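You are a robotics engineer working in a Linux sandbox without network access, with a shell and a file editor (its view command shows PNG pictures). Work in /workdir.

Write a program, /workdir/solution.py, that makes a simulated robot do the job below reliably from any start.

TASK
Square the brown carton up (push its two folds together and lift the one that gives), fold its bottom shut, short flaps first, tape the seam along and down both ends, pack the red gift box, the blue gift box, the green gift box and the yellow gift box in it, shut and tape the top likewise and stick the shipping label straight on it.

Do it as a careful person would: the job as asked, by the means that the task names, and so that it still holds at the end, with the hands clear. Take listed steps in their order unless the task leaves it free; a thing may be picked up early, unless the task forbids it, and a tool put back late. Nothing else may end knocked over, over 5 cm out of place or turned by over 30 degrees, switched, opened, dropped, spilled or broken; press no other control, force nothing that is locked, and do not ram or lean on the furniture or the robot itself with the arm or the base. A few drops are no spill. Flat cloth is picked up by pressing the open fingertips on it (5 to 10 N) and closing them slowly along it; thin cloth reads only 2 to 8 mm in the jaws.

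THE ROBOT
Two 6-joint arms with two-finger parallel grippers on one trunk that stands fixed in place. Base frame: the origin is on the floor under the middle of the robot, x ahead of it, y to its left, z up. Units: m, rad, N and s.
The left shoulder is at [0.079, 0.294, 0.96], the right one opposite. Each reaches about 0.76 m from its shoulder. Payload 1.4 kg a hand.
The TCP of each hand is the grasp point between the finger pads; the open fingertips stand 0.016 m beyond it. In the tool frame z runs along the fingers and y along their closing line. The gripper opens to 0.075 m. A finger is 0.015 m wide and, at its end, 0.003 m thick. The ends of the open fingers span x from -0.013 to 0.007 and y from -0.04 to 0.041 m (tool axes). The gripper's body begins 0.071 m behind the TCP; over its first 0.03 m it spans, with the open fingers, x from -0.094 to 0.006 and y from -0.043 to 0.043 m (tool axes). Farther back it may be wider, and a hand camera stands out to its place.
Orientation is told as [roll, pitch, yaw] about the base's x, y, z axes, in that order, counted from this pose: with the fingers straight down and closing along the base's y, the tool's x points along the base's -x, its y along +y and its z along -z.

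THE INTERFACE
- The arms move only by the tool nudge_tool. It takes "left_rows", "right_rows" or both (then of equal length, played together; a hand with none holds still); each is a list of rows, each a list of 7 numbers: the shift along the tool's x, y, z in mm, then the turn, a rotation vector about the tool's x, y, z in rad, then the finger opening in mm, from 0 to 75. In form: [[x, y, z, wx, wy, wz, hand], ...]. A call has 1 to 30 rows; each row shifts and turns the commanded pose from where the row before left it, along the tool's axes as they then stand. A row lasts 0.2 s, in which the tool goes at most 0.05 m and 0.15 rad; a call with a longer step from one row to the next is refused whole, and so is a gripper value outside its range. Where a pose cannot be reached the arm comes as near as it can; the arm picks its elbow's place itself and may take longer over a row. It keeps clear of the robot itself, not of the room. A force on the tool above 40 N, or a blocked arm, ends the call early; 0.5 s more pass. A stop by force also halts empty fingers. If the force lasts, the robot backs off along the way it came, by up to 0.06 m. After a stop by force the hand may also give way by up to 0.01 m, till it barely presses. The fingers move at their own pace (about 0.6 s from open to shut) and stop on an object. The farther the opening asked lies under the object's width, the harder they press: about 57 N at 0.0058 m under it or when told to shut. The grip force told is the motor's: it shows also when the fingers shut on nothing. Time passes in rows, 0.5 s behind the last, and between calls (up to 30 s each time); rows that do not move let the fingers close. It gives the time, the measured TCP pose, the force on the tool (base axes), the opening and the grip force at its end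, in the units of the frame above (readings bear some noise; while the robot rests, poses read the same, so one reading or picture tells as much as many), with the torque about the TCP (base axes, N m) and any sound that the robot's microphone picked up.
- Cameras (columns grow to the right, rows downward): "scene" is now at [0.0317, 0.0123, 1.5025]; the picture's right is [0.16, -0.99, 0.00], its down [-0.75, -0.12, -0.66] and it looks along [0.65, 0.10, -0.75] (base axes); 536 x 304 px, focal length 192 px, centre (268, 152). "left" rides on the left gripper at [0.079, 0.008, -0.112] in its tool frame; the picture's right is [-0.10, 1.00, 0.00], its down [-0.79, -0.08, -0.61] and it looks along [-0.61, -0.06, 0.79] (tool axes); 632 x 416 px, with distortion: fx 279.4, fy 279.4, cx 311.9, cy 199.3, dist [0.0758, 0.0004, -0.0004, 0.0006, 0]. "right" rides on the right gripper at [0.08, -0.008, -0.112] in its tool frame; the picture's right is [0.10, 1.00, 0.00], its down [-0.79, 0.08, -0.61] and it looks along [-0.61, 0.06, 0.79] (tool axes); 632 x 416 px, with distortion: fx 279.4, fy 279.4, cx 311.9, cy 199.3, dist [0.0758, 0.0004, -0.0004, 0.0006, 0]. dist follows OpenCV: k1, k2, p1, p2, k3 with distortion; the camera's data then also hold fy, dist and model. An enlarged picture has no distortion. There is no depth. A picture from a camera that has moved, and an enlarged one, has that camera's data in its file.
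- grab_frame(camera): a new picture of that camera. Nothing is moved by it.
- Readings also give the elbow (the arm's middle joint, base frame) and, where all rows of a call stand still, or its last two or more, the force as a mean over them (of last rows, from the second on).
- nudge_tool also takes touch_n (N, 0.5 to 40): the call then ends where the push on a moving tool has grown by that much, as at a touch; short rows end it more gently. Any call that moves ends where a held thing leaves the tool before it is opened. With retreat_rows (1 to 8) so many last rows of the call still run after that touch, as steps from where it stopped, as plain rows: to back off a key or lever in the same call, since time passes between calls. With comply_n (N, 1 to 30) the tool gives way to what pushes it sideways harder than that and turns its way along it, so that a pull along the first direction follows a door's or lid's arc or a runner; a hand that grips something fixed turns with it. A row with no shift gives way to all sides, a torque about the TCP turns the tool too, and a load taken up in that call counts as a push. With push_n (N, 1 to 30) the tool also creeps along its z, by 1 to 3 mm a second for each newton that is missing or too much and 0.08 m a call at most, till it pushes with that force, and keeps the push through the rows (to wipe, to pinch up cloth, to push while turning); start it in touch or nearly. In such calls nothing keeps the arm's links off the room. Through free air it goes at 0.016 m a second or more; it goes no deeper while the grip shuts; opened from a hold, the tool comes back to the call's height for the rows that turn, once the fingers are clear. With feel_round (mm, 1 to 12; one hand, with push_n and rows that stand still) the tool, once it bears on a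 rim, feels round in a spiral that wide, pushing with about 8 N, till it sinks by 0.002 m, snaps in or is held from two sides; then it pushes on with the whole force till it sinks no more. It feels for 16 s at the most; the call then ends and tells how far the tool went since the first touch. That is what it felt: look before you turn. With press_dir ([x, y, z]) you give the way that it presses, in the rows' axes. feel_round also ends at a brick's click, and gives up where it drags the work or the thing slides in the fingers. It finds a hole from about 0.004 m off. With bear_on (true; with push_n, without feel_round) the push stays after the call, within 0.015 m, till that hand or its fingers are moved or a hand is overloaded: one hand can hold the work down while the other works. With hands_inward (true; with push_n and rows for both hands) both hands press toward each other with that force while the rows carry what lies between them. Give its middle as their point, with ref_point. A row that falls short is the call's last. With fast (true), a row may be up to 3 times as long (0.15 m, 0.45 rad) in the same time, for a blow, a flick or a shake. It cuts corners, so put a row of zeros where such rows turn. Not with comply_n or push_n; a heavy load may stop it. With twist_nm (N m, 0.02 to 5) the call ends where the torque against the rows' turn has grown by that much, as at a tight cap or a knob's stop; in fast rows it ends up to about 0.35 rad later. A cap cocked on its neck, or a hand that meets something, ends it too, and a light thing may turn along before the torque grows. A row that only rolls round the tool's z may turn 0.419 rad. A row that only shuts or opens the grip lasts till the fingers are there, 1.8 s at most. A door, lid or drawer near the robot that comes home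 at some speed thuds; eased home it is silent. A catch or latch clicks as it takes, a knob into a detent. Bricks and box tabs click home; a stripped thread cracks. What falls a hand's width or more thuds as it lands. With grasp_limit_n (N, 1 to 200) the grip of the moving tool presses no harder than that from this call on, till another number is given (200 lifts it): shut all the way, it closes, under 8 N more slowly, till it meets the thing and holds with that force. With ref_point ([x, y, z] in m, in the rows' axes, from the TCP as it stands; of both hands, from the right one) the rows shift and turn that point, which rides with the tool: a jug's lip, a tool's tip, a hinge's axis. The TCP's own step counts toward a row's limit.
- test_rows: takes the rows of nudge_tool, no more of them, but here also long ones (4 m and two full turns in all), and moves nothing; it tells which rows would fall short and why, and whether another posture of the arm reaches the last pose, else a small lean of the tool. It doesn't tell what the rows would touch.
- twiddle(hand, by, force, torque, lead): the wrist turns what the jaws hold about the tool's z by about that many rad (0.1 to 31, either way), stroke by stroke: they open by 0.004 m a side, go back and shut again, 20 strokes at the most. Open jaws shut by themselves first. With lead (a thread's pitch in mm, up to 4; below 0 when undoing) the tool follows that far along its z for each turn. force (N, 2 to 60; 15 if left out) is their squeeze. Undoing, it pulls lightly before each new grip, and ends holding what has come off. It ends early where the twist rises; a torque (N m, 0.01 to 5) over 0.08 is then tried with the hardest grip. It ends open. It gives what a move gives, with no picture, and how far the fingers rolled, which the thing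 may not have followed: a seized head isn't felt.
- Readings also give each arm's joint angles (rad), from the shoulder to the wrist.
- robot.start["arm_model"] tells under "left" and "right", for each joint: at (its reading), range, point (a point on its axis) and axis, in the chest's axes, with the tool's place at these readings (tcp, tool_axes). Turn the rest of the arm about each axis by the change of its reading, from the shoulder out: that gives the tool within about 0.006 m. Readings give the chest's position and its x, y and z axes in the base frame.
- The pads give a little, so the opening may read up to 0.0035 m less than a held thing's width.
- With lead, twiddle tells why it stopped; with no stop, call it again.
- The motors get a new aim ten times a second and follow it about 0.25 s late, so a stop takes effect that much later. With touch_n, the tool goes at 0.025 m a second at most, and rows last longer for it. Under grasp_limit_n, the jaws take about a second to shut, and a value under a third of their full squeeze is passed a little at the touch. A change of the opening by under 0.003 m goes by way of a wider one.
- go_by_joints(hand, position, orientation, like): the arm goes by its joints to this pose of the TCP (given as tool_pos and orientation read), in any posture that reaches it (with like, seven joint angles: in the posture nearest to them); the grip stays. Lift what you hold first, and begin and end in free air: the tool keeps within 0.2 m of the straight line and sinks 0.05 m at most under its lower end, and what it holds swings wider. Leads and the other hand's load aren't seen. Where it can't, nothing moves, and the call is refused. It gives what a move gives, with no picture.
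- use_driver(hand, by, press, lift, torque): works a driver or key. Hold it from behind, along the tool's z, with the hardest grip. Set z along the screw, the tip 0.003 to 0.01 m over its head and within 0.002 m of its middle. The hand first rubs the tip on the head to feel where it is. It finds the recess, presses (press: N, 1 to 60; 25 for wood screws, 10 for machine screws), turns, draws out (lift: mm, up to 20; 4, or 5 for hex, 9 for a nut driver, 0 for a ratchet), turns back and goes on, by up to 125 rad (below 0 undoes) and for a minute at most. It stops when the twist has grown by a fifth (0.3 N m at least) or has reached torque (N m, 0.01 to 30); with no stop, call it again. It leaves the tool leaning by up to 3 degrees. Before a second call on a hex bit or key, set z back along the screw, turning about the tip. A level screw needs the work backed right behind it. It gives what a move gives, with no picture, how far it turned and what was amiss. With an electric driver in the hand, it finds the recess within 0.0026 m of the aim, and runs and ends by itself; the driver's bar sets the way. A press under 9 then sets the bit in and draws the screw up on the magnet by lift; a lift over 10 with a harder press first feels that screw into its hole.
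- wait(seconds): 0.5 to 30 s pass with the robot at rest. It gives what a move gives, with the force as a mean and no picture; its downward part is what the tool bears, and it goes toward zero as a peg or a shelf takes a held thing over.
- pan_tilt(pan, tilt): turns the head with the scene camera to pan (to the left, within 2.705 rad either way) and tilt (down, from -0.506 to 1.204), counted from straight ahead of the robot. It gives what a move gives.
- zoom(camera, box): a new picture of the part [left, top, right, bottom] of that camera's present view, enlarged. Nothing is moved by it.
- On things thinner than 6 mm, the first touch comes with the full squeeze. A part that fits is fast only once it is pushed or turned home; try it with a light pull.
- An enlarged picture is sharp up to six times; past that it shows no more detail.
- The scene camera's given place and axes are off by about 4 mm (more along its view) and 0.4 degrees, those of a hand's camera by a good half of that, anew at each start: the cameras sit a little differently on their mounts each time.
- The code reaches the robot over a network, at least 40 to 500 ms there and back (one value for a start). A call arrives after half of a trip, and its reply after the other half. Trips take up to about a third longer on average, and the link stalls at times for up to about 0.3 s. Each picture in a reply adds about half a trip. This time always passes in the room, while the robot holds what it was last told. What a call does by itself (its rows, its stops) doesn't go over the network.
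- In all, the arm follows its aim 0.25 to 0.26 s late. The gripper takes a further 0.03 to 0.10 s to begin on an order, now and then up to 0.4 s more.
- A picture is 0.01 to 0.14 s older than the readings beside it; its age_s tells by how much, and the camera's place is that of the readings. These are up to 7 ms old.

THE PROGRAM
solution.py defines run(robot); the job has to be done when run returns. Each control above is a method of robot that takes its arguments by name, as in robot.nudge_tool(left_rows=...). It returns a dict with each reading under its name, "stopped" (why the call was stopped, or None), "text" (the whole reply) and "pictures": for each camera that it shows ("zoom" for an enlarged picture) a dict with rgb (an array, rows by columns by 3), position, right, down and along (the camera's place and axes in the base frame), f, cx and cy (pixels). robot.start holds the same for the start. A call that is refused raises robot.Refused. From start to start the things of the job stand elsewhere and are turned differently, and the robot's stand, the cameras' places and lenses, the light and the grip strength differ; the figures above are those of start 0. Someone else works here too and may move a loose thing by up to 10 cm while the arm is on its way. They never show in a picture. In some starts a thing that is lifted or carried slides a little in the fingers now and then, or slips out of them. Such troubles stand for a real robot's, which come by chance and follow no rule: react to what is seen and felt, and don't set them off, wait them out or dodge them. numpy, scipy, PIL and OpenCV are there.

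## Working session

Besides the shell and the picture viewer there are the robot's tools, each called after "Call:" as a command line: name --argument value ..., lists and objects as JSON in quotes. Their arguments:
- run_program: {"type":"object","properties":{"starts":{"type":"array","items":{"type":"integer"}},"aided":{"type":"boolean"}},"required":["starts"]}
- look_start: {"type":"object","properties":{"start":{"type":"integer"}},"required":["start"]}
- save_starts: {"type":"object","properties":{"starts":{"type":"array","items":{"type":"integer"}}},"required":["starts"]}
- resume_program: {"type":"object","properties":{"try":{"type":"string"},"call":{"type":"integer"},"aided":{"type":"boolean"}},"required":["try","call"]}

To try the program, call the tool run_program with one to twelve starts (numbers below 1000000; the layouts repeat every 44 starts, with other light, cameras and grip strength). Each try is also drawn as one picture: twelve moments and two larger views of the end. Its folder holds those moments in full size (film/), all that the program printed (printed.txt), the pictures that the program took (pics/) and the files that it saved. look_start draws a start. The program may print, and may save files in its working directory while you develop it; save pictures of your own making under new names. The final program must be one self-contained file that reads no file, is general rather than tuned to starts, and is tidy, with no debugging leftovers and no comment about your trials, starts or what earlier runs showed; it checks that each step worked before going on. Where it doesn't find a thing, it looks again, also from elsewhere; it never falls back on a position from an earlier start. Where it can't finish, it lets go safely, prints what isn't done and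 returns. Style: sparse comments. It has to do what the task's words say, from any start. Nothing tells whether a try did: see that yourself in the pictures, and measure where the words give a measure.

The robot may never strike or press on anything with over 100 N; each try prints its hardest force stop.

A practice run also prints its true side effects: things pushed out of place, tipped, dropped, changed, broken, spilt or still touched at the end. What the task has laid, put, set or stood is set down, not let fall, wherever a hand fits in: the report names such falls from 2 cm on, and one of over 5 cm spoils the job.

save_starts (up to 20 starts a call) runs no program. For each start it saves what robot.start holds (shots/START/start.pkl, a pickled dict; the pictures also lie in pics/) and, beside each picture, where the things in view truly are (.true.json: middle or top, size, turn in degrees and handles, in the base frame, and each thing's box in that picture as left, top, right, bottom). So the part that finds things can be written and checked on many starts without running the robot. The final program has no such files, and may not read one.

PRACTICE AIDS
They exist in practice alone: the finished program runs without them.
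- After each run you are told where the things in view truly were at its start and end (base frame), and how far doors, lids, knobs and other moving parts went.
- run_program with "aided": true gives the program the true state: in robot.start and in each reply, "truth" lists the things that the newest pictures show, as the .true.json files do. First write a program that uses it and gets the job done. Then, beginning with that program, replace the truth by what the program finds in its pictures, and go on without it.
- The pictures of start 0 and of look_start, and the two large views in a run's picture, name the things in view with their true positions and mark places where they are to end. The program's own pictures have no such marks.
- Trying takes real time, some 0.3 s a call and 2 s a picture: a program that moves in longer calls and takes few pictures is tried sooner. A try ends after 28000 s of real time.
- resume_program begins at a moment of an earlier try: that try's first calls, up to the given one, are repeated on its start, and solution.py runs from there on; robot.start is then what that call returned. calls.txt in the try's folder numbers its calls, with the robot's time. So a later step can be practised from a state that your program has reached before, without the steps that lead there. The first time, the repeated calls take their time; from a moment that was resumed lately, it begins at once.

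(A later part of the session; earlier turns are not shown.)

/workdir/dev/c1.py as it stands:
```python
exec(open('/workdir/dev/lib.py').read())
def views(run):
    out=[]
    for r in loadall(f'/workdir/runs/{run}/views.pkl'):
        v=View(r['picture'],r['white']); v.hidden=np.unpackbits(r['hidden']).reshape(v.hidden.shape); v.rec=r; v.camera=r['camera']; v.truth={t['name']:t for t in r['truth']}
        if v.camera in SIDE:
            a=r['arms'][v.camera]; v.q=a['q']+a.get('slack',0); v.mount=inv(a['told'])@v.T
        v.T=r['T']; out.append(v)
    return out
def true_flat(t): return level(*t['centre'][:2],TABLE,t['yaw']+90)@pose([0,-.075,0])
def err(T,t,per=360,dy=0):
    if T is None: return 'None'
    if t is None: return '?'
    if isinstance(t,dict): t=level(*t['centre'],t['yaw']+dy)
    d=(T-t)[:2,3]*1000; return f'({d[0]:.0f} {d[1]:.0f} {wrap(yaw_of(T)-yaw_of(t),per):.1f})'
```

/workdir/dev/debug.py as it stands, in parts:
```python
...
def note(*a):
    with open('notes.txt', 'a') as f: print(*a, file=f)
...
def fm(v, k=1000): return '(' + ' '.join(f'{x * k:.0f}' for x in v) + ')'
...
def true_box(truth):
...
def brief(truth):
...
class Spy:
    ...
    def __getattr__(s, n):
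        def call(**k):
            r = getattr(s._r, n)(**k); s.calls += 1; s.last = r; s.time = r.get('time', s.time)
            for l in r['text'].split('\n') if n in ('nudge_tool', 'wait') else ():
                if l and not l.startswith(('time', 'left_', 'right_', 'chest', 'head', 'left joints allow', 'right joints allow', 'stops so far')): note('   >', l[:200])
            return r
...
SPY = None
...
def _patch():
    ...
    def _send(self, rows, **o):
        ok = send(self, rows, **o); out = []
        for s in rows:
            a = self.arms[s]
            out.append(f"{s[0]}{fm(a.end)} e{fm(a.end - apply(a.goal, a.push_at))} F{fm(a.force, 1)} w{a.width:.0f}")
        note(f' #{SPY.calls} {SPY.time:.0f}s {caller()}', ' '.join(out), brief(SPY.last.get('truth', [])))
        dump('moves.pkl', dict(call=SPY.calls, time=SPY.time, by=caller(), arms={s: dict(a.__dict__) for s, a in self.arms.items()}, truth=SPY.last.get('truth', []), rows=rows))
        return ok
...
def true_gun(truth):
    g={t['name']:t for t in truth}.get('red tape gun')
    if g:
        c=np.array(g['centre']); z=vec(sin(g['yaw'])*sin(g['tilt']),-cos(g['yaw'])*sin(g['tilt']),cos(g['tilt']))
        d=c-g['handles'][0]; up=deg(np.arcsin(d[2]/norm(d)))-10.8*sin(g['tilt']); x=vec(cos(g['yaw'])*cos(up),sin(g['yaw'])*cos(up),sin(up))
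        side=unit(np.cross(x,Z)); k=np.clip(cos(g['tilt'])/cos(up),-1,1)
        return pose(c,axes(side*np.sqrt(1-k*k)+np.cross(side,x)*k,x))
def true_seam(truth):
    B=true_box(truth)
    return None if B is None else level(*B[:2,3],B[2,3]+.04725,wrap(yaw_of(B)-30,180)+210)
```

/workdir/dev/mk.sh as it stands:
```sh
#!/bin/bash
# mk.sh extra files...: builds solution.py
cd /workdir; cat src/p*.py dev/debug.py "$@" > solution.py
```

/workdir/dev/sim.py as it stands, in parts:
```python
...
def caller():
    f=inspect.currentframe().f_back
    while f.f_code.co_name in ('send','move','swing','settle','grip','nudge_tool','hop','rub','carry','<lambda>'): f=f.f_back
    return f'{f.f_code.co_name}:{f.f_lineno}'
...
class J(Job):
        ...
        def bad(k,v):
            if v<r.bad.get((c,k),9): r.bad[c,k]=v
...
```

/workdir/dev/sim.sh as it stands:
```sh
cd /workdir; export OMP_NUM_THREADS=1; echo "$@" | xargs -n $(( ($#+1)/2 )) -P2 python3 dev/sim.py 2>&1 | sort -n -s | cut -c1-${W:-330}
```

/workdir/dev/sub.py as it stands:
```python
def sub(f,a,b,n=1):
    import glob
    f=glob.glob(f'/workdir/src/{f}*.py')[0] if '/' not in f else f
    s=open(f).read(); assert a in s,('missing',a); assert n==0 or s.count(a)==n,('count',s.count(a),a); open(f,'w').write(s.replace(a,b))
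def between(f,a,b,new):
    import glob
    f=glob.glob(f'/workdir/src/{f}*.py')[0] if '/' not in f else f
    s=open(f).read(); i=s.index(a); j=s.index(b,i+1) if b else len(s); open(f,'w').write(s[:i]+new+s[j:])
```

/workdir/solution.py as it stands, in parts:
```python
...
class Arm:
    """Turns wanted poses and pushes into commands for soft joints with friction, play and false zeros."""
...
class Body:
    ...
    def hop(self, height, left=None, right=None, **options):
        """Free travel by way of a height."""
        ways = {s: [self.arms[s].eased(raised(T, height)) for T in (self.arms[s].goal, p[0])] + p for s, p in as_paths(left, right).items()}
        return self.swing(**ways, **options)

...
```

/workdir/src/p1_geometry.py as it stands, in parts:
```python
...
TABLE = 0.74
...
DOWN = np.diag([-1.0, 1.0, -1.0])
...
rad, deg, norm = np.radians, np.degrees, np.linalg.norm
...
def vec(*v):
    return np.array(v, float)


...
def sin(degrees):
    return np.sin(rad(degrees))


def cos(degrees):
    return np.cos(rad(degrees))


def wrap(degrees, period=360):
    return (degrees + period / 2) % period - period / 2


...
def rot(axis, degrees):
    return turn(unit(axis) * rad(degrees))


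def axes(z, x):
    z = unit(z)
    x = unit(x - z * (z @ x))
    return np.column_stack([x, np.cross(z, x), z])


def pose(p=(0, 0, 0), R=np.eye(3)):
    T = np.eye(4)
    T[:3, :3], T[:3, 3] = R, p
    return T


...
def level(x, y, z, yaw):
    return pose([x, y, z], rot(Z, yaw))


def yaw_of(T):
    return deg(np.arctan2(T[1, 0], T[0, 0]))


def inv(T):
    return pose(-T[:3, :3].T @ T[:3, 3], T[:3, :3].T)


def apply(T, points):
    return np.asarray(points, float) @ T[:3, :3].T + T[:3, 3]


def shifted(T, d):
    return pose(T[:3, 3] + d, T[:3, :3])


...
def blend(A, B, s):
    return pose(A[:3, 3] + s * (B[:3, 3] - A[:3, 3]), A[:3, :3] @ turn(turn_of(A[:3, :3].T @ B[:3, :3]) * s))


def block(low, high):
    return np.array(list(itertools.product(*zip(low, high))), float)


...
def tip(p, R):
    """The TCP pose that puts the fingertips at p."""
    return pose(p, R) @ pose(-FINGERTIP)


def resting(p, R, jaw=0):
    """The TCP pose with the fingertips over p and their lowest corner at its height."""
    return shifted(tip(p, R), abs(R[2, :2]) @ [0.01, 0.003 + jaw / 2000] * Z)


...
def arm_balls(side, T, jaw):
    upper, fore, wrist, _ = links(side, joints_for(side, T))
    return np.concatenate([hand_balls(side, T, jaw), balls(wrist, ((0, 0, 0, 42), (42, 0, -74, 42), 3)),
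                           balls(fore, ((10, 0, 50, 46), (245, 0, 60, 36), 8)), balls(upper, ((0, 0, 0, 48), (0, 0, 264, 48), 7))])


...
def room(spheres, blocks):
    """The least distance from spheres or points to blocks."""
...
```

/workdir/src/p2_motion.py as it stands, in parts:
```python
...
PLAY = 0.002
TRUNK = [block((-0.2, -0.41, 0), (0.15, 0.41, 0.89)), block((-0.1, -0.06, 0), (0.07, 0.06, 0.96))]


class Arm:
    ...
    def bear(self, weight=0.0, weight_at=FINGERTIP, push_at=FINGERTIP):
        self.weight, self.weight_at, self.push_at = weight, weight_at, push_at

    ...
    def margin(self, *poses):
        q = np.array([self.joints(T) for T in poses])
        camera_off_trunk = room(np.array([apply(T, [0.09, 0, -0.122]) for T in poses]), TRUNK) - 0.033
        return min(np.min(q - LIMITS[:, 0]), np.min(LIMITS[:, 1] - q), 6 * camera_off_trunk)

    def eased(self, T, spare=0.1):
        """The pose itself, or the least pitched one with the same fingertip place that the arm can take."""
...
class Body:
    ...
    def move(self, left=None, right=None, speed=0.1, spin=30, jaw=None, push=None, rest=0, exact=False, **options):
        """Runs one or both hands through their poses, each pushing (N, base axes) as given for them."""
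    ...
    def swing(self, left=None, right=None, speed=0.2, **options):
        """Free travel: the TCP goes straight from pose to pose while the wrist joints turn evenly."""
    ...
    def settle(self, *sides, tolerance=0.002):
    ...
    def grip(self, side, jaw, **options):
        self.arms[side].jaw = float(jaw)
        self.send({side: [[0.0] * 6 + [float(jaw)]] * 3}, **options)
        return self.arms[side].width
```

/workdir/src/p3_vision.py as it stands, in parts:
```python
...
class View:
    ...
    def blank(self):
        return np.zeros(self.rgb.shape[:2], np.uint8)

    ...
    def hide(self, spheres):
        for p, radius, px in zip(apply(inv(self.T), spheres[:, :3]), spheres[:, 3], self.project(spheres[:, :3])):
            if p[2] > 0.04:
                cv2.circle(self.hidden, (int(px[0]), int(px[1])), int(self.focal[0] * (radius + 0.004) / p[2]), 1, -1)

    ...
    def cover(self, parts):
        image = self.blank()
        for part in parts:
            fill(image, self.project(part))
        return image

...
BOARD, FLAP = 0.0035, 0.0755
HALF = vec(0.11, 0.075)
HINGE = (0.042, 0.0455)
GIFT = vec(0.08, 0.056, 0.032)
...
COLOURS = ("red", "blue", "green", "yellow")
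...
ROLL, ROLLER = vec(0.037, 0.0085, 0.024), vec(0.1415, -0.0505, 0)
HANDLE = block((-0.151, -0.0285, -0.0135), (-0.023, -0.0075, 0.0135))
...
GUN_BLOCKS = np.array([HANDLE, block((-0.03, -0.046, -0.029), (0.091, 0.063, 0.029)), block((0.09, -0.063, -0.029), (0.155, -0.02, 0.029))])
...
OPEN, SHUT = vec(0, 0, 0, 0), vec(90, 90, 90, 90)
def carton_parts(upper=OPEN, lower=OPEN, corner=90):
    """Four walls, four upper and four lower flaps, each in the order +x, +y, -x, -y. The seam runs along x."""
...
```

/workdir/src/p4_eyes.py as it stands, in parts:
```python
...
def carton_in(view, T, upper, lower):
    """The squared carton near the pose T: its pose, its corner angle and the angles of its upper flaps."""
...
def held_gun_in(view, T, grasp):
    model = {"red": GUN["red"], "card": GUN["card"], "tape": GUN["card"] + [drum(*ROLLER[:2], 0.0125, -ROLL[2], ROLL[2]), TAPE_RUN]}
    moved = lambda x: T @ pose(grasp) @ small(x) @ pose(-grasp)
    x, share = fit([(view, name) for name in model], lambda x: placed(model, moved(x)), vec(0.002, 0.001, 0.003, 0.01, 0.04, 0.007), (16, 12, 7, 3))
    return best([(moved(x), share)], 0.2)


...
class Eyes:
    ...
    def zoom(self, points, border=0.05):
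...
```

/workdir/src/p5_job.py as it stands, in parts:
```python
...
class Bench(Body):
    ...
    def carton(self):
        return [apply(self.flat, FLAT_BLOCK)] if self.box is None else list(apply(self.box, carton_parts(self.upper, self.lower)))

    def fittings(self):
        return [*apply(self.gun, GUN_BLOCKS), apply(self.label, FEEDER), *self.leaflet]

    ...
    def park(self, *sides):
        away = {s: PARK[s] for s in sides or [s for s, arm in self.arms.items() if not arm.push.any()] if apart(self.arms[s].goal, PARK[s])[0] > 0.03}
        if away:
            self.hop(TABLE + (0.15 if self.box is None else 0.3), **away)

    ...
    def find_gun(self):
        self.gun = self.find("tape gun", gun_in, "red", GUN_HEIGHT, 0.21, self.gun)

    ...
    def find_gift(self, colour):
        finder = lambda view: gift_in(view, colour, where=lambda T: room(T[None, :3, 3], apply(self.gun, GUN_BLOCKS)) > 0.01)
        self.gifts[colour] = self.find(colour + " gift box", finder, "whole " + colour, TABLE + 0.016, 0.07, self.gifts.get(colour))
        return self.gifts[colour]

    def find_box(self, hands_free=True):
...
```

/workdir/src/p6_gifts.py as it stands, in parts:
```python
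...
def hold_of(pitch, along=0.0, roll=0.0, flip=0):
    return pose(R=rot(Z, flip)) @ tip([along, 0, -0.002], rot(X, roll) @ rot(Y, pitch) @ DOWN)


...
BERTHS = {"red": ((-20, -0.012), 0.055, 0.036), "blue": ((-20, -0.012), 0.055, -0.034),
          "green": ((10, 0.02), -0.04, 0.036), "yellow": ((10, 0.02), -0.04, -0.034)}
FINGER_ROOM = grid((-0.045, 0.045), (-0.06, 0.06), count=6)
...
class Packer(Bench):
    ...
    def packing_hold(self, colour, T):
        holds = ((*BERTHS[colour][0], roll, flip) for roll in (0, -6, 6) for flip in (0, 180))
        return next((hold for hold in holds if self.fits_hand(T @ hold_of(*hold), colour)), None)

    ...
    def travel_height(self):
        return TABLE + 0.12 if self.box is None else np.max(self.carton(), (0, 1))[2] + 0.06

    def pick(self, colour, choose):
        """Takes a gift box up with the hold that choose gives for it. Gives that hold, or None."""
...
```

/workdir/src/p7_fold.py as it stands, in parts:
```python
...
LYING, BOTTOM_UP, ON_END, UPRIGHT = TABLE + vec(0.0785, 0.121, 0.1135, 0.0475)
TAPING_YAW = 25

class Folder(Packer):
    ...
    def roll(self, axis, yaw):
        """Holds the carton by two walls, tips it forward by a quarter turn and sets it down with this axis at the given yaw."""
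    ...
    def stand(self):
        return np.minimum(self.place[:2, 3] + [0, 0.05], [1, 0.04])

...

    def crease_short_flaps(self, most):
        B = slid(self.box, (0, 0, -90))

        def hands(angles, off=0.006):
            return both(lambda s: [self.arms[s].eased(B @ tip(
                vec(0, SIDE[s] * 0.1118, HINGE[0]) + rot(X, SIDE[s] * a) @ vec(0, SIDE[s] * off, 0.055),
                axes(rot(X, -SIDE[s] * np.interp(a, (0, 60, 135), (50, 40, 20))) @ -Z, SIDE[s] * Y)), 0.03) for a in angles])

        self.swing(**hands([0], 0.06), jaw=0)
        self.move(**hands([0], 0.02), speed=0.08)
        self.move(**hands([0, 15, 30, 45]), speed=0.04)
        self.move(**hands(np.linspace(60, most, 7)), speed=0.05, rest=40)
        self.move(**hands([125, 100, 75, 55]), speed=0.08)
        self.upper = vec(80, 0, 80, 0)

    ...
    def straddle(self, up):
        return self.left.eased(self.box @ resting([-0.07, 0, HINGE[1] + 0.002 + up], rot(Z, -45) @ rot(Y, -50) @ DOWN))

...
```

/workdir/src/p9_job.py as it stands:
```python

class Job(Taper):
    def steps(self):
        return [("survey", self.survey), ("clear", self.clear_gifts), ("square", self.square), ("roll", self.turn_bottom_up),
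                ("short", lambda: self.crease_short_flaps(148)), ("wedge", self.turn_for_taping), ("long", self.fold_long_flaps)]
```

```bash
cd /workdir && cat > src/p8_tape.py <<'E'


# ---------------------------------------------------------------- taping

GRASP = vec(-0.04, -0.018, 0)
END = HALF[0] + BOARD
ROLLER_RADIUS = 0.0125


class Taper(Folder):
    def hold_gun(self, hold):
        self.hold = hold
        self.right.bear(3.8, apply(inv(hold), 0.015 * X), apply(inv(hold), ROLLER))

    def holds_gun(self):
        return 15 < self.right.width < 32

    def take_gun(self):
        arm = self.right
        self.find_gun()
        holds = [tip(GRASP - 0.02 * Z, rot(Y, -lean) @ DOWN) for lean in (22, 17, 12, 7)]
        hold = next((H for H in holds if arm.margin(self.gun @ H) > 0.03), holds[-1])
        hand = self.gun @ hold
        self.swing(right=shifted(hand, 0.08 * Z), jaw=60, exact=True, grasp_limit_n=200)
        self.move(right=hand, speed=0.05, exact=True)
        self.settle("right")
        self.grip("right", 0)
        self.hold_gun(hold)
        self.move(right=shifted(hand, 0.1 * Z), speed=0.06)

    def gun_aloft(self):
        return shifted(self.gun @ self.hold, vec(0.42, -0.38, TABLE + 0.26) - self.gun[:3, 3])

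    def put_gun_back(self):
        hand = self.gun @ self.hold
        self.swing(right=[self.gun_aloft(), shifted(hand, 0.1 * Z)], speed=0.15)
        self.move(right=shifted(hand, 0.015 * Z), speed=0.06, exact=True)
        self.move(right=hand, speed=0.02)
        self.right.bear()
        self.move(right=hand, push={"right": -1 * Z}, rest=3)
        self.grip("right", 60)
        self.move(right=shifted(hand, 0.08 * Z), speed=0.06)

    def see_gun(self):
        """Takes from one picture how the gun sits in the hand and where the carton stands."""
        T = self.right.at @ inv(self.hold)
        view = self.eyes.zoom(np.concatenate([*apply(T, GUN_BLOCKS), *self.carton()]), 0.015)
        view.hidden |= cv2.dilate(view.cover(apply(T, GUN_BLOCKS)), None, iterations=8)
        found = carton_in(view, self.box, self.upper, self.lower)
        if found is not None:
            self.box = found[0]
        view.hidden = view.blank()
        view.hide(arm_balls("left", self.left.at, self.left.width))
        seen = held_gun_in(view, T, GRASP)
        if seen is not None:
            self.hold_gun(inv(seen) @ self.right.at)
        return seen is not None, found is not None

    def seam(self):
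        """The middle of the shut flaps, with x toward the robot."""
        return level(*apply(self.box, (HINGE[1] + BOARD / 2) * Z), yaw_of(self.box) + 180)

    def gun_pose(self, u, w, pitch, skew=0):
        return self.seam() @ pose([u, 0, w] + self.felt, rot(Z, skew) @ axes(Y, vec(-cos(pitch), 0, -sin(pitch)))) @ pose(-ROLLER)

    def gun_fits(self, gun):
        hand = gun @ self.hold
        return (self.right.margin(hand) > 0.08 and room(arm_balls("right", hand, 22)[:-15], TRUNK + [RIGHT_SHOULDER]) > 0.01
                and room(apply(gun, np.linspace(HANDLE[:4], HANDLE[4:], 5).reshape(-1, 3)), TRUNK) > 0.012)

    def gun_at(self, u, w, pitch):
        """The hand's pose that puts the roller so far along the seam and so high, with the pitch as near as the arm allows."""
        changes = sorted(itertools.product(range(-20, 21, 2), range(-6, 7, 2)), key=lambda c: c[0] ** 2 + 3 * c[1] ** 2)
        guns = (self.gun_pose(u, w, pitch + more, skew) for more, skew in changes)
        return next(filter(self.gun_fits, guns), self.gun_pose(u, w, pitch)) @ self.hold

    def run_roller(self, slope, press, stations):
        """Presses the roller along a face of the carton, mending its way at each station. Gives how often the tape was heard to rip."""
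        arm, R, self.heard = self.right, self.seam()[:3, :3], ""
        along, _, out = rot(Y, slope).T
        for u, w, pitch in stations:
            arm.goal = arm.at
            self.move(right=self.gun_at(u + ROLLER_RADIUS * out[0], w + ROLLER_RADIUS * out[2], pitch), speed=0.02, spin=12, rest=1,
                      push={"right": R @ (self.drag[0] * along + self.drag[1] * Y - press * out)})
            miss = arm.miss @ R
            self.drag = np.clip(self.drag - vec(50 * miss @ along, 35 * miss[1]), -2.5, 2.5)
            self.felt = np.clip(self.felt + 0.7 * (miss @ out) * out, [-0.025, 0, -0.012], [0.025, 0, 0.012])
        return self.heard.count("rip")

    def fly_roller(self, *stations):
        self.right.goal, self.drag = self.right.at, np.zeros(2)
        self.move(right=[self.right.goal] + [self.gun_at(*station) for station in stations], speed=0.04, spin=20, exact=True)

    def bear_down(self, force, along=0.0):
        self.move(left=self.left.goal, push={"left": self.seam()[:3, :3] @ vec(along, 0, -force)})

    def tape_far_end(self):
        self.fly_roller((-0.15, 0.02, 58), (-0.142, -0.05, 72))
        self.bear_down(13, -2.5)
        rips = self.run_roller(-90, 5.5, [(-END, w, 72) for w in np.linspace(-0.05, -0.008, 6)])
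        on_wall = self.right.at
        self.bear_down(12)
        self.fly_roller((-0.135, 0, 68), (-0.135, 0.025, 62))
        self.see_gun()
        self.felt[0] = np.clip(apply(inv(self.seam()) @ on_wall, self.right.push_at)[0] + END + ROLLER_RADIUS, -0.01, 0.012)
        return rips

    def hold_aside(self):
        hand = lambda up, out=0.0: self.left.eased(self.seam() @ resting([0, -0.055 - out, up], rot(Z, 180) @ rot(X, -40) @ axes(-Z, Y)))
        self.move(left=self.straddle(0.03), speed=0.05)
        self.swing(left=[shifted(self.straddle(0.04), vec(-0.03, 0.12, 0)), hand(0.05, 0.04)])
        self.move(left=[hand(0.02), hand(0)], push={"left": [0 * Z, -8 * Z]}, speed=0.04)

    def tape_top(self):
        stations = lambda *places: [(u, 0, np.interp(u, (-0.1, 0.1), (60, 40))) for u in places]
        self.fly_roller((-0.101, 0.025, 60))
        rips = self.run_roller(0, 6.5, stations(-0.101, -0.088, -0.074, -0.06))
        self.hold_aside()
        self.felt[0] = 0
        for places in (np.linspace(-0.04, 0.06, 6), (0.075, 0.09, 0.102)):
            self.see_gun()
            rips += self.run_roller(0, 6.5, stations(*places))
        return rips

    def tape_near_end(self):
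        self.fly_roller((0.11, 0.02, 38), (0.135, 0.012, 38), (0.135, -0.008, 38))
        self.bear_down(13, 2)
        rips = self.run_roller(90, 5.5, [(END, w, 38) for w in np.linspace(-0.008, -0.052, 6)])
        for pitch in range(46, 67, 4):
            if "snap" not in self.heard:
                self.run_roller(90, 5, [(END, -0.052, pitch)])
        cut = "snap" in self.heard
        self.bear_down(12)
        self.fly_roller((0.15, -0.045, 52), (0.15, 0.04, 42))
        return rips, cut

    def tape_seam(self):
        self.felt = vec(0, 0, 0.005)
        self.take_gun()
        self.swing(right=[self.gun_aloft(), self.gun_at(-0.14, 0.04, 50)], speed=0.15, exact=True)
        self.see_gun()
        print(self.tape_far_end(), self.tape_top(), self.tape_near_end())
        self.move(left=shifted(self.left.goal, 0.04 * Z), speed=0.05)
        self.park("left")
        self.move(right=self.gun_at(0, 0.08, 40))
        self.put_gun_back()
        self.park()
        self.find_box()
E
cat > /tmp/e.py <<'E'
exec(open('/workdir/dev/sub.py').read())
sub('p2','TRUNK = [block((-0.2, -0.41, 0), (0.15, 0.41, 0.89)), block((-0.1, -0.06, 0), (0.07, 0.06, 0.96))]\n','TRUNK = [block((-0.2, -0.41, 0), (0.15, 0.41, 0.89)), block((-0.1, -0.06, 0), (0.07, 0.06, 0.96))]\nRIGHT_SHOULDER = block((0, -0.36, 0.89), (0.12, -0.24, 1))\n')
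sub('p7','TAPING_YAW = 25','TAPING_YAW = 18')
sub('p7','''    def crease_short_flaps(self, most):''','''    def turn_over(self):
        self.roll(1, 95)
        self.roll(1, 105)
        self.box, self.upper, self.lower = self.box @ pose(R=rot(Y, 180)), OPEN, SHUT
        self.park()
        self.find_box()

    def turn_across(self):
        """Turns the open carton by one long flap until its seam runs from left to right."""
        hold = tip([0, HALF[1] + BOARD / 2, HINGE[1] + FLAP - 0.028], rot(Y, -20) @ DOWN)
        start, goal = self.box, level(*self.stand(), UPRIGHT, 90)
        self.swing(right=shifted(start @ hold, 0.06 * Z), jaw=45, exact=True)
        self.move(right=start @ hold, speed=0.05, exact=True)
        self.grip("right", 0)
        self.move(right=[blend(start, goal, s) @ hold for s in np.linspace(0, 1, 9)[1:]], speed=0.06, spin=20, exact=True)
        self.grip("right", 45)
        self.move(right=shifted(goal @ hold, 0.06 * Z))
        self.box = goal
        self.park()
        self.find_box()

    def crease_short_flaps(self, most):''')
open('/workdir/src/p6_gifts.py','a').write('''

    def stow(self, colour, hold):
        _, along, across = BERTHS[colour]
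        frame = level(*self.box[:2, 3], TABLE + 2 * BOARD + GIFT[2] / 2, wrap(yaw_of(self.box) + 90, 180) - 90)
        hand = lambda share, up: frame @ pose([along, share * across, up], rot(X, share * np.sign(across) * 9)) @ hold_of(*hold[:2])
        self.hop(self.travel_height(), left=self.left.eased(hand(0, 0.19), 0.05), speed=0.15, exact=True)
        self.move(left=[hand(0, 0.12), hand(0.3, 0.08), hand(1, 0.046)], speed=0.05, exact=True)
        self.settle("left")
        self.move(left=hand(1, 0.004), speed=0.03, exact=True)
        self.grip("left", 62, grasp_limit_n=200)
        self.move(left=hand(1, 0.004) @ pose(-0.028 * Z), speed=0.04)
        self.move(left=[hand(0.3, 0.06), hand(0, 0.12), self.left.eased(hand(0, 0.19), 0.05)], jaw=40)
        del self.gifts[colour]

    def pack(self, colour):
        self.park()
        self.find_box()
        self.find_gift(colour)
        hold = self.pick(colour, lambda T: self.packing_hold(colour, T))
        self.stow(colour, hold)
''')
open('/workdir/src/p9_job.py','w').write('''

class Job(Taper):
    def steps(self):
        return [("survey", self.survey), ("clear", self.clear_gifts), ("square", self.square), ("roll", self.turn_bottom_up),
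                ("short", lambda: self.crease_short_flaps(148)), ("wedge", self.turn_for_taping), ("long", self.fold_long_flaps),
                ("tape", self.tape_seam), ("over", self.turn_over), ("across", self.turn_across),
                *((colour, lambda colour=colour: self.pack(colour)) for colour in COLOURS),
                ("short2", lambda: (self.park(), self.find_box(), self.crease_short_flaps(130))), ("wedge2", self.turn_for_taping), ("long2", self.fold_long_flaps),
                ("tape2", self.tape_seam)]
''')
E
python3 /tmp/e.py; tail -c 300 src/p5_job.py; ls dev/sim2.py; cat > dev/sim2.py <<'E'
J.see_gun=lambda s:(True,True)
def _tg(s): s.busy='gun'; return Job.take_gun(s)
J.take_gun=_tg
def _pg(s): Job.put_gun_back(s); s.busy=None
J.put_gun_back=_pg
_send=J.send
def _s2(s,rows,**o):
    r=s.robot; c=caller()
    if s.right.weight>1 and 'right' in rows:
        L=arm_balls('left',s.left.goal,s.left.width)
        for T in s.right.trace[::2]:
            g=T@inv(s.hold); B=apply(g,GUN_BLOCKS); P=np.concatenate([B.reshape(-1,3),B.mean(1)])
            chk={'Gtrunk':room(P,TRUNK)-.005,'Gleft':room(L,B)-.01,'Gtable':P[:,2].min()-TABLE+.003,'Gfit':room(P,s.fittings()[3:])-.005,'Gself':room(arm_balls('right',T,22)[-15:],B)-.01}
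            if not c.startswith(('run_r','fly')): chk['Gbox']=room(P,s.carton())-.01
            for k,v in chk.items():
                if v<0 and v<r.bad.get((c,k),9): r.bad[c,k]=v
    s.heard+=' rip'*c.startswith('run_r')+' snap'*(c.startswith('run_r') and (s.right.goal@inv(s.hold))[2,0]<-sin(52) and s.right.goal[0,3]<.3)
    return _send(s,rows,**o)
J.send=_s2
E
sed -i "s/'carry','<lambda>')/'carry','<lambda>','_s2')/" dev/sim.py; SKIP=clear W=900 dev/sim.sh 1 2 7 16
```

```text
 area), self.fittings()) - 0.025, room(apply(T, area), self.leaflet) - 0.05)
            return 1.5 * abs(T[0, 3] - 0.42) + abs(T[1, 3] + 0.07) + 10 * max(0, -free)

        self.place = min((level(x, y, TABLE, 0) for x in np.arange(0.37, 0.44, 0.01) for y in np.arange(-0.09, 0.1, 0.01)), key=cost)
Traceback (most recent call last):
  File "/workdir/dev/sim.py", line 57, in <module>
    try: step()
         ~~~~^^
  File "/workdir/src/p8_tape.py", line 142, in tape_seam
    print(self.tape_far_end(), self.tape_top(), self.tape_near_end())
          ~~~~~~~~~~~~~~~~~^^
  File "/workdir/src/p8_tape.py", line 100, in tape_far_end
    rips = self.run_roller(-90, 5.5, [(-END, w, 72) for w in np.linspace(-0.05, -0.008, 6)])
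  File "/workdir/src/p8_tape.py", line 83, in run_roller
    self.move(right=self.gun_at(u + ROLLER_RADIUS * out[0], w + ROLLER_RADIUS * out[2], pitch), speed=0.02, spin=12, rest=1,
    ~~~~~~~~~^^^^^^^^^^^^^^^^^^^^^^^^^^^^^^^^^^^^^^^^^^^^^^^^^^^^^^^^^^^^^^^^^^^^^^^^^^^^^^^^^^^^^^^^^^^^^^^^^^^^^^^^^^^^^^^
  File "/workdir/src/p2_motion.py", line 143, in move
    return self.send(rows, **options)
           ~~~~~~~~~^^^^^^^^^^^^^^^^^
  File "<string>", line 17, in _s2
TypeError: can't multiply sequence by non-int of type 'numpy.bool'
Traceback (most recent call last):
  File "/workdir/dev/sim.py", line 57, in <module>
    try: step()
         ~~~~^^
  File "/workdir/src/p8_tape.py", line 142, in tape_seam
    print(self.tape_far_end(), self.tape_top(), self.tape_near_end())
          ~~~~~~~~~~~~~~~~~^^
  File "/workdir/src/p8_tape.py", line 100, in tape_far_end
    rips = self.run_roller(-90, 5.5, [(-END, w, 72) for w in np.linspace(-0.05, -0.008, 6)])
  File "/workdir/src/p8_tape.py", line 83, in run_roller
    self.move(right=self.gun_at(u + ROLLER_RADIUS * out[0], w + ROLLER_RADIUS * out[2], pitch), speed=0.02, spin=12, rest=1,
    ~~~~~~~~~^^^^^^^^^^^^^^^^^^^^^^^^^^^^^^^^^^^^^^^^^^^^^^^^^^^^^^^^^^^^^^^^^^^^^^^^^^^^^^^^^^^^^^^^^^^^^^^^^^^^^^^^^^^^^^^
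  File "/workdir/src/p2_motion.py", line 143, in move
    return self.send(rows, **options)
           ~~~~~~~~~^^^^^^^^^^^^^^^^^
  File "<string>", line 17, in _s2
TypeError: can't multiply sequence by non-int of type 'numpy.bool'ls: cannot access 'dev/sim2.py': No such file or directory
```

```bash
cd /workdir && sed -i "s/' snap'\*(c/' snap'*bool(c/" dev/sim2.py; SKIP=clear W=900 dev/sim.sh 1 2 7 16
```

```text
1 [ 0.42 -0.07] rbg 503s 181c cpu4 green: the left hand cannot reach its work ['<lambda>:8', 'pack:144', 'stow:131'] fold_long_flap:201/arms10
2 [ 0.42 -0.  ]  374s 137c cpu3 across: the right hand cannot reach its work ['turn_across:143', 'swing:176'] fold_long_flap:201/arms10 roll:118/lyellow-1 roll:119/lyellow-5 roll:120/lyellow-3 roll:121/lyellow-1
6 13 (6, True)
6 13 (6, True)
6 13 (6, True)
6 13 (6, True)
7 [0.42 0.01]  378s 138c cpu3 across: the right hand cannot reach its work ['turn_across:143', 'swing:176'] fold_long_flap:201/arms10 roll:118/lyellow-1 roll:119/lyellow-5 roll:120/lyellow-3 roll:121/lyellow-1
16 [0.39 0.09]  400s 148c cpu4 across: the right hand cannot reach its work ['turn_across:143', 'swing:176'] park:30/wall-111 raise_fold:44/lyellow-9 raise_fold:45/lyellow-22 raise_fold:45/rgun2 raise_fold:47/lyellow-22 raise_fold:49/lyellow-16 raise_fold:50/lyellow-17 raise_fold:53/lyellow-17 lift:39/lyellow-17 overbend:62/lyellow-18 overbend:62/lmargin-6 fold_long_flap:201/arms10 roll:118/lyellow0 roll:118/rgun-5 roll:119/lyellow-2 roll:119/rgun-8 roll:120/lyellow-1 roll:120/rgun-6 roll:121/lyellow2 roll:121/rgun-8
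```

```bash
cd /workdir && cat > /tmp/e.py <<'E'
exec(open('/workdir/dev/sub.py').read())
sub('p7','HINGE[1] + FLAP - 0.028], rot(Y, -20) @ DOWN)','HINGE[1] + FLAP - 0.024], rot(Y, -38) @ DOWN)')
E
python3 /tmp/e.py; cat > /tmp/a.py <<'E'
exec(open('dev/c1.py').read())
st=pickle.load(open('shots/1/start.pkl','rb')); L=Arm('left',st)
for x,y in ((.42,-.04),(.42,.04),(.39,-.02),(.39,.04)):
  for c,(h,al,ac) in BERTHS.items():
    frame=level(x,y,.763,-90); box=level(x,y,UPRIGHT,90); P=apply(box,carton_parts(OPEN,SHUT))[:8]
    hand=lambda share,up:frame@pose([al,share*ac,up],rot(X,share*np.sign(ac)*9))@hold_of(*h)
    print(x,y,c,' '.join(f"{L.margin(hand(*a)):.2f}/{room(arm_balls('left',hand(*a),56),P)*1000:.0f}" for a in ((0,.19),(0,.17),(0,.12),(.3,.08),(1,.046),(1,.004))))
E
python3 /tmp/a.py
```

```text
0.42 -0.04 red -0.21/59 -0.21/47 0.25/32 0.44/14 0.56/-4 0.63/-4
0.42 -0.04 blue -0.21/59 -0.21/47 0.25/32 0.42/15 0.49/-2 0.57/-2
0.42 -0.04 green -0.35/60 -0.32/47 -0.23/33 -0.21/15 -0.21/-4 -0.21/-4
0.42 -0.04 yellow -0.35/60 -0.32/47 -0.23/33 -0.21/15 -0.21/-2 -0.21/-2
0.42 0.04 red 0.23/59 0.32/47 0.52/32 0.70/14 0.91/-4 1.02/-4
0.42 0.04 blue 0.23/59 0.32/47 0.52/32 0.62/15 0.65/-2 0.77/-2
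0.42 0.04 green -0.38/60 -0.23/47 0.05/33 0.24/15 0.44/-4 0.56/-4
0.42 0.04 yellow -0.38/60 -0.23/47 0.05/33 0.16/15 0.19/-2 0.31/-5
0.39 -0.02 red 0.20/59 0.30/47 0.51/32 0.69/14 0.86/-4 0.92/-4
0.39 -0.02 blue 0.20/59 0.30/47 0.51/32 0.62/15 0.65/-2 0.78/-2
0.39 -0.02 green -0.38/60 -0.35/47 -0.18/33 0.08/15 0.30/-4 0.42/-4
0.39 -0.02 yellow -0.38/60 -0.35/47 -0.18/33 0.01/15 0.06/-2 0.19/-8
0.39 0.04 red 0.33/59 0.41/47 0.60/32 0.78/14 0.98/-4 1.11/-4
0.39 0.04 blue 0.33/59 0.41/47 0.60/32 0.70/15 0.73/-2 0.86/-2
0.39 0.04 green -0.17/60 -0.07/47 0.14/33 0.32/15 0.52/-4 0.64/-4
0.39 0.04 yellow -0.17/60 -0.07/47 0.14/33 0.25/15 0.28/-2 0.40/-6
```

```bash
cd /workdir && cat > /tmp/e.py <<'E'
exec(open('/workdir/dev/sub.py').read())
sub('p7','start, goal = self.box, level(*self.stand(), UPRIGHT, 90)','start, goal = self.box, level(np.clip(self.front + 0.06, 0.38, 0.41), 0.055, UPRIGHT, 90)')
sub('p6','''((10, 0.02), -0.04, 0.036), "yellow": ((10, 0.02), -0.04, -0.034)''','''((8, 0.02), -0.037, 0.036), "yellow": ((8, 0.02), -0.037, -0.034)''')
sub('p6','''        self.hop(self.travel_height(), left=self.left.eased(hand(0, 0.19), 0.05), speed=0.15, exact=True)
        self.move(left=[hand(0, 0.12), hand(0.3, 0.08)''','''        over, within = (self.left.eased(hand(0, up), 0.05) for up in (0.19, 0.12))
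        self.hop(self.travel_height(), left=over, speed=0.15, exact=True)
        self.move(left=[within, hand(0.3, 0.08)''')
sub('p6','hand(0, 0.12), self.left.eased(hand(0, 0.19), 0.05)], jaw=40)','within, over], jaw=40)')
E
python3 /tmp/e.py;  SKIP=clear W=900 dev/sim.sh 1 2 | grep -v True; sed -n '/^def ff/,$p' dev/debug.py | head -3
```

```text
1 [ 0.42 -0.07] rbgy 789s 286c cpu5  fold_long_flap:201/arms10 hold_aside:111/lmargin-5
2 [ 0.42 -0.  ] rbgy 772s 279c cpu5  fold_long_flap:201/arms10 roll:118/lyellow-1 roll:119/lyellow-5 roll:120/lyellow-3 roll:121/lyellow-1 hold_aside:111/lmargin-5
def ff(s,name,*a,**k):
    T=_f(s,name,*a,**k)
    if isinstance(T,np.ndarray): note('   found',name,fm(T[:3,3]),f'{yaw_of(T):.0f}')
```

```bash
cd /workdir && cat > /tmp/e.py <<'E'
exec(open('/workdir/dev/sub.py').read())
sub('/workdir/dev/debug.py','''        note(f' #{SPY.calls} {SPY.time:.0f}s {caller()}', ' '.join(out), brief(SPY.last.get('truth', [])))
''','''        t = SPY.last.get('truth', []); c = caller()
        if self.right.weight > 3 and 'right' in rows and 'roller' in c:
            G = inv(self.seam()) @ self.right.at @ inv(self.hold); g, s = true_gun(t), true_seam(t)
            out = [f"{fm(apply(G, ROLLER))} p{deg(np.arctan2(-G[2, 0], -G[0, 0])):.0f} d{fm(self.drag, 10)} T" + (fm(apply(inv(s) @ g, ROLLER)) if g is not None and s is not None else '')]
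        if c.startswith('stow') and (B := true_box(t)) is not None:
            F = level(*B[:2, 3], .763, wrap(yaw_of(B) + 90, 180) - 90)
            out += [k['name'][0] + fm(apply(inv(F), k['centre'])) + f"t{k['tilt']}" for k in t if k['name'].endswith('gift box') and not k['name'].startswith('goal') and norm((k['centre'] - B[:3, 3])[:2]) < .13]
        h = [l[7:] for l in SPY.last['text'].split('\\n') if l.startswith('heard')]
        note(f' #{SPY.calls} {c}', ' '.join(out), brief(t), *h)
''')
sub('/workdir/dev/debug.py',"'stops so far'))","'stops so far', 'heard'))")
E
python3 /tmp/e.py; cat > dev/n.sh <<'E'
# n.sh from-pattern [to-pattern] [run]
cd /workdir; R=$(ls -d runs/${3:-*}* | tail -1); sed -n "/${1:-.}/,/${2:-NEVER}/p" $R/notes.txt | grep -v "${X:-NEVER}" | sed 's/ t\[[-0-9 ]*\]\($\| [a-z]\)/&/; s/t180 //; s/run_roller/run/; s/fly_roller/fly/' | cut -c1-${W:-170}
E
echo 'UPTO=10
def after(job): pass' > dev/x6.py; dev/mk.sh dev/x6.py; grep -n "wait" runs/035_start1/calls.txt | head; grep "==" runs/035_start1/notes.txt
```

```text
65:65 96.6 s wait
129:129 226.4 s wait
182:182 356.2 s wait
192:192 379.0 s wait
199:199 399.4 s wait
209:209 422.1 s wait
231:231 478.9 s wait
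== 0 survey @0 0s
== 1 clear @65 97s
== 2 square @129 226s
== 3 roll @182 356s
== 4 short @192 379s
== 5 wedge @199 399s
== 6 long @209 422s
== end @231 479s
```

Call:
resume_program --try "035_start1" --call 199 --aided true

```text
start 1: the program ran to its end; ended at 678 s after 126 calls; force stops 1, the hardest at 40 N; side effects: none; picture: runs/042_start1/film.png
truly, at the start (base frame, m): brown carton middle [0.46, -0.015, 0.742], turned -90.0 degrees; red gift box middle [0.641, 0.076, 0.756], turned -118.0 degrees; brown carton inside top [0.42, -0.015, 0.818], turned -90.0 degrees; blue gift box middle [0.428, 0.309, 0.756], turned 133.0 degrees; green gift box middle [0.363, 0.186, 0.756], turned -14.0 degrees; yellow gift box middle [0.493, 0.156, 0.756], turned -106.0 degrees; shipping label middle [0.68, -0.37, 0.815], turned -90.0 degrees; brown carton back bottom flap middle [0.376, -0.165, 0.751], turned to 0.0 degrees (shut 90.0, open 0.0); brown carton front bottom flap middle [0.376, -0.015, 0.742], turned to 0.0 degrees (shut 90.0, open 0.0); brown carton left bottom flap middle [0.38, 0.02, 0.748], turned to 0.0 degrees (shut 90.0, open 0.0); brown carton back wall middle [0.46, -0.165, 0.751], turned to 178.0 degrees (shut 90.0, open 0.0); brown carton left wall middle [0.46, 0.02, 0.748], turned to 2.0 degrees (shut 90.0, open 0.0); brown carton back top flap middle [0.544, -0.165, 0.751], turned to 0.0 degrees (shut 90.0, open 0.0); brown carton front top flap middle [0.544, -0.015, 0.742], turned to 0.0 degrees (shut 90.0, open 0.0); brown carton left top flap middle [0.54, 0.02, 0.748], turned to 0.0 degrees (shut 90.0, open 0.0)
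truly, at the end (base frame, m): brown carton middle [0.308, 0.049, 0.787], turned 88.0 degrees; red gift box middle [0.552, 0.451, 0.756], turned -92.0 degrees; brown carton inside top [0.385, 0.047, 0.748], turned 88.0 degrees; blue gift box middle [0.428, 0.309, 0.756], turned 133.0 degrees; green gift box middle [0.353, 0.45, 0.756], turned -91.0 degrees; yellow gift box middle [0.55, 0.336, 0.756], turned -150.0 degrees; shipping label middle [0.68, -0.37, 0.815], turned -90.0 degrees; brown carton right top flap middle [0.387, 0.158, 0.867], turned to 0.0 degrees (shut 90.0, open 0.0); brown carton front top flap middle [0.307, 0.049, 0.871], turned to -0.4 degrees (shut 90.0, open 0.0); brown carton right wall middle [0.388, 0.158, 0.788], turned to 90.7 degrees (shut 90.0, open 0.0); brown carton left top flap middle [0.382, -0.066, 0.867], turned to 0.2 degrees (shut 90.0, open 0.0); brown carton back top flap middle [0.46, 0.043, 0.871], turned to 1.4 degrees (shut 90.0, open 0.0)
truly, parts that move: brown carton back bottom flap turns from 90 (shut) to 0 (open) degrees: 0 at the start, 0 to 90.3 on the way, 90 at the end; brown carton front bottom flap turns from 90 (shut) to 0 (open) degrees: 0 at the start, -1.6 to 90.3 on the way, 90.2 at the end; brown carton left bottom flap turns from 90 (shut) to 0 (open) degrees: 0 at the start, 0 to 134 on the way, 89.9 at the end; brown carton back wall turns from 90 (shut) to 0 (open) degrees: 178 at the start, 45 to 178 on the way, 89.3 at the end; brown carton left wall turns from 90 (shut) to 0 (open) degrees: 2 at the start, 2 to 135 on the way, 90.7 at the end; brown carton back top flap turns from 90 (shut) to 0 (open) degrees: 0 at the start, -2.3 to 4.1 on the way, 1.4 at the end; brown carton front top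 flap turns from 90 (shut) to 0 (open) degrees: 0 at the start, -5.3 to 1.4 on the way, -0.4 at the end; brown carton left top flap turns from 90 (shut) to 0 (open) degrees: 0 at the start, 0 to 0.3 on the way, 0.2 at the end
2 12 (2, True)
```

```bash
cd /workdir; X="take_gun\|hold_aside\|park" W=130 bash dev/n.sh "== 7" "== 8"; ls runs/042_start1/pics/*.png | xargs -n1 basename | tr '\n' ' '; grep -B1 -A2 "   >" runs/042_start1/notes.txt | cut -c1-200; grep "==" runs/042_start1/notes.txt
```

```text
== 7 tape @232 480s
   found tape gun (486 -476 769) 11
 #240 tape_seam:1407 r(556 24 944) e(-1 -6 -10) F(-1 1 -5) w22 B(428 -25 861) y21 w91 b[90 - 90 90]
 #242 fly:1359 (-143 7 -52) p64 d(0 0) T(-141 16 -62) B(427 -24 861) y21 w91 b[90 90 90 90]
 #243 bear_down:1362 l(365 -49 916) e(4 -2 -0) F(-1 1 13) w75 B(427 -24 861) y21 w91 b[90 90 90 90]
 #244 run:1350 (-126 4 -52) p67 d(0 0) T(-133 16 -63) B(424 -25 864) y22 t179 w91 b[90 90 90 90]
 #245 run:1350 (-117 3 -39) p69 d(4 -1) T(-127 15 -52) B(420 -26 867) y22 t177 w91 b[90 90 90 90]
 #246 run:1350 (-114 3 -37) p68 d(5 -2) T(-128 16 -51) B(419 -26 867) y22 t177 w91 b[90 90 90 90]
 #247 run:1350 (-107 -1 -28) p68 d(9 -3) T(-124 13 -35) B(414 -27 861) y22 w91 b[90 90 88 90] rip
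 #248 run:1350 (-104 -2 -14) p67 d(13 -3) T(-127 13 -22) B(412 -27 862) y23 w91 b[90 90 89 90]
 #249 run:1350 (-102 -2 -4) p67 d(15 -2) T(-125 12 -9) B(411 -28 864) y22 t179 w91 b[90 90 90 90] rip
 #250 bear_down:1362 l(369 -45 916) e(8 2 -0) F(-0 1 14) w75 B(411 -28 864) y23 t179 w91 b[90 90 90 90]
 #251 fly:1359 (-105 2 18) p62 d(0 0) T(-122 16 10) B(414 -27 861) y22 w91 b[90 90 90 90]
 #253 fly:1359 (-89 4 21) p60 d(0 0) T(-93 4 15) B(414 -27 861) y22 w91 b[90 90 90 90]
 #254 run:1350 (-87 4 16) p60 d(0 0) T(-90 5 11) B(414 -27 861) y22 w91 b[90 90 90 90] rip
 #255 run:1350 (-82 3 14) p58 d(-1 -2) T(-89 5 12) B(414 -27 861) y22 w91 b[90 90 90 90] rip
 #256 run:1350 (-67 0 13) p56 d(2 -3) T(-74 0 12) B(414 -27 861) y22 w91 b[90 90 90 90]
 #257 run:1350 (-51 2 13) p55 d(4 -3) T(-57 1 12) B(414 -27 861) y22 w91 b[90 90 90 90] rip
 #262 run:1350 (-46 -1 14) p52 d(6 -4) T(-50 -1 11) B(417 -35 861) y23 w91 b[90 90 90 90] t[- - -5 -] rip
 #263 run:1350 (-23 1 13) p51 d(8 -3) T(-27 0 11) B(417 -35 861) y23 w91 b[90 90 90 90] t[- - -5 -] rip
 #264 run:1350 (-1 1 13) p50 d(10 -3) T(-5 -1 11) B(417 -35 861) y22 w91 b[90 90 90 90] t[- - -5 -] rip
 #265 run:1350 (19 1 12) p47 d(10 -4) T(14 -1 11) B(417 -35 861) y22 w91 b[90 90 90 90] t[- - -5 -] rip
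 #266 run:1350 (37 2 12) p45 d(11 -4) T(30 -1 12) B(417 -35 861) y22 w91 b[90 90 90 90] t[- - -5 -] rip
 #267 run:1350 (55 2 12) p43 d(12 -4) T(50 0 11) B(417 -35 861) y22 w91 b[90 90 90 90] t[- - -5 -] rip
 #269 run:1350 (74 1 12) p42 d(15 -5) T(70 -4 11) B(417 -35 861) y22 w91 b[90 90 90 90] t[- - -5 -] rip
 #270 run:1350 (90 -0 12) p41 d(16 -5) T(88 -8 10) B(417 -35 861) y22 w91 b[90 90 90 90] t[- - -5 -] rip
 #271 run:1350 (101 1 11) p40 d(15 -5) T(97 -9 12) B(417 -35 861) y22 w91 b[90 90 90 90] t[- - -5 -] rip
 #272 fly:1359 (139 -1 -12) p39 d(0 0) T(138 -9 -16) B(417 -35 861) y23 w91 b[90 90 90 90] t[- - -5 -]
 #273 bear_down:1362 l(392 25 915) e(1 -2 -0) F(1 2 16) w75 B(417 -35 861) y23 w91 b[90 90 90 90] t[- - -5 -]
 #274 run:1350 (126 2 -11) p36 d(0 0) T(125 -4 -17) B(417 -35 861) y23 w91 b[90 90 90 90] t[- - -5 -]
 #275 run:1350 (125 2 -13) p36 d(-1 -1) T(126 -4 -21) B(417 -35 861) y23 w91 b[90 90 90 90] t[- - -5 -] rip
 #276 run:1350 (125 3 -21) p36 d(1 -1) T(127 -5 -29) B(417 -35 861) y23 w91 b[90 90 90 90] t[- - -5 -]
 #277 run:1350 (125 2 -29) p36 d(4 -2) T(127 -5 -36) B(417 -36 861) y23 w91 b[90 90 90 90] t[- - -5 -]
 #278 run:1350 (125 -0 -35) p35 d(8 -3) T(128 -7 -45) B(417 -36 861) y23 w91 b[90 90 90 90] t[- - -5 -] rip
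 #279 run:1350 (124 1 -52) p36 d(12 -3) T(126 -4 -60) B(417 -36 861) y23 w91 b[90 90 90 90] t[- - -5 -]
 #280 run:1350 (124 6 -57) p46 d(13 -3) T(125 -1 -64) B(417 -36 861) y23 w91 b[90 90 90 90] t[- - -5 -]
 #281 run:1350 (124 6 -57) p49 d(11 -5) T(128 -1 -64) B(417 -36 861) y23 w91 b[90 90 90 90] t[- - -5 -] snap
 #282 bear_down:1362 l(393 25 914) e(2 -2 -0) F(0 2 16) w75 B(417 -36 861) y23 w91 b[90 90 90 90] t[- - -5 -]
 #283 fly:1359 (154 1 34) p43 d(0 0) T(153 -6 30) B(417 -36 861) y23 w91 b[90 90 90 90] t[- - -5 -]
 #284 tape_seam:1410 l(392 27 951) e(1 -0 -4) F(1 -1 -2) w75 B(413 -26 861) y23 w91 b[90 90 90 90]
 #286 tape_seam:1412 r(412 -30 979) e(-3 -5 -8) F(-3 -0 -5) w22 B(413 -26 861) y23 w91 b[90 90 90 90]
 #287 put_gun_back:1303 r(630 -501 858) e(-3 -2 -11) F(-4 3 -5) w22 B(413 -27 861) y24 b[- - 90 -]
 #288 put_gun_back:1304 r(640 -501 793) e(6 -2 9) F(-1 0 -3) w22 B(413 -27 861) y24 b[- - 90 -]
 #289 put_gun_back:1305 r(647 -504 790) e(13 -5 21) F(-1 2 2) w22 B(413 -27 861) y24 b[- - 90 -]
 #290 put_gun_back:1307 r(462 -512 751) e(14 -8 5) F(0 -1 4) w22 B(413 -27 861) y24 b[- - 90 -]
 #291 put_gun_back:1308 r(459 -513 747) e(11 -9 1) F(1 0 5) w60 B(413 -27 861) y24 b[- - 90 -]
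 #292 put_gun_back:1309 r(451 -509 826) e(3 -4 0) F(0 -1 -1) w60 B(413 -27 861) y24 b[- - 90 -]
   box True (412 -23 861) 24 c91 (90 89 90 87) | B(413 -26 861) y23 w91 b[- 90 90 90]
== 8 over @295 605s
240_zoom.png 247_zoom.png 261_zoom.png 272_zoom.png 274_zoom.png 283_zoom.png 294_zoom.png 304_zoom.png 311_zoom.png 339_zoom.png 350_zoom.png 359_zoom.png 362_zoom.png 371_zoom.png == 5 wedge @199 399s
== 6 long @209 422s
== 7 tape @232 480s
== 8 over @295 605s
== 9 across @316 656s
== end @325 678s
```

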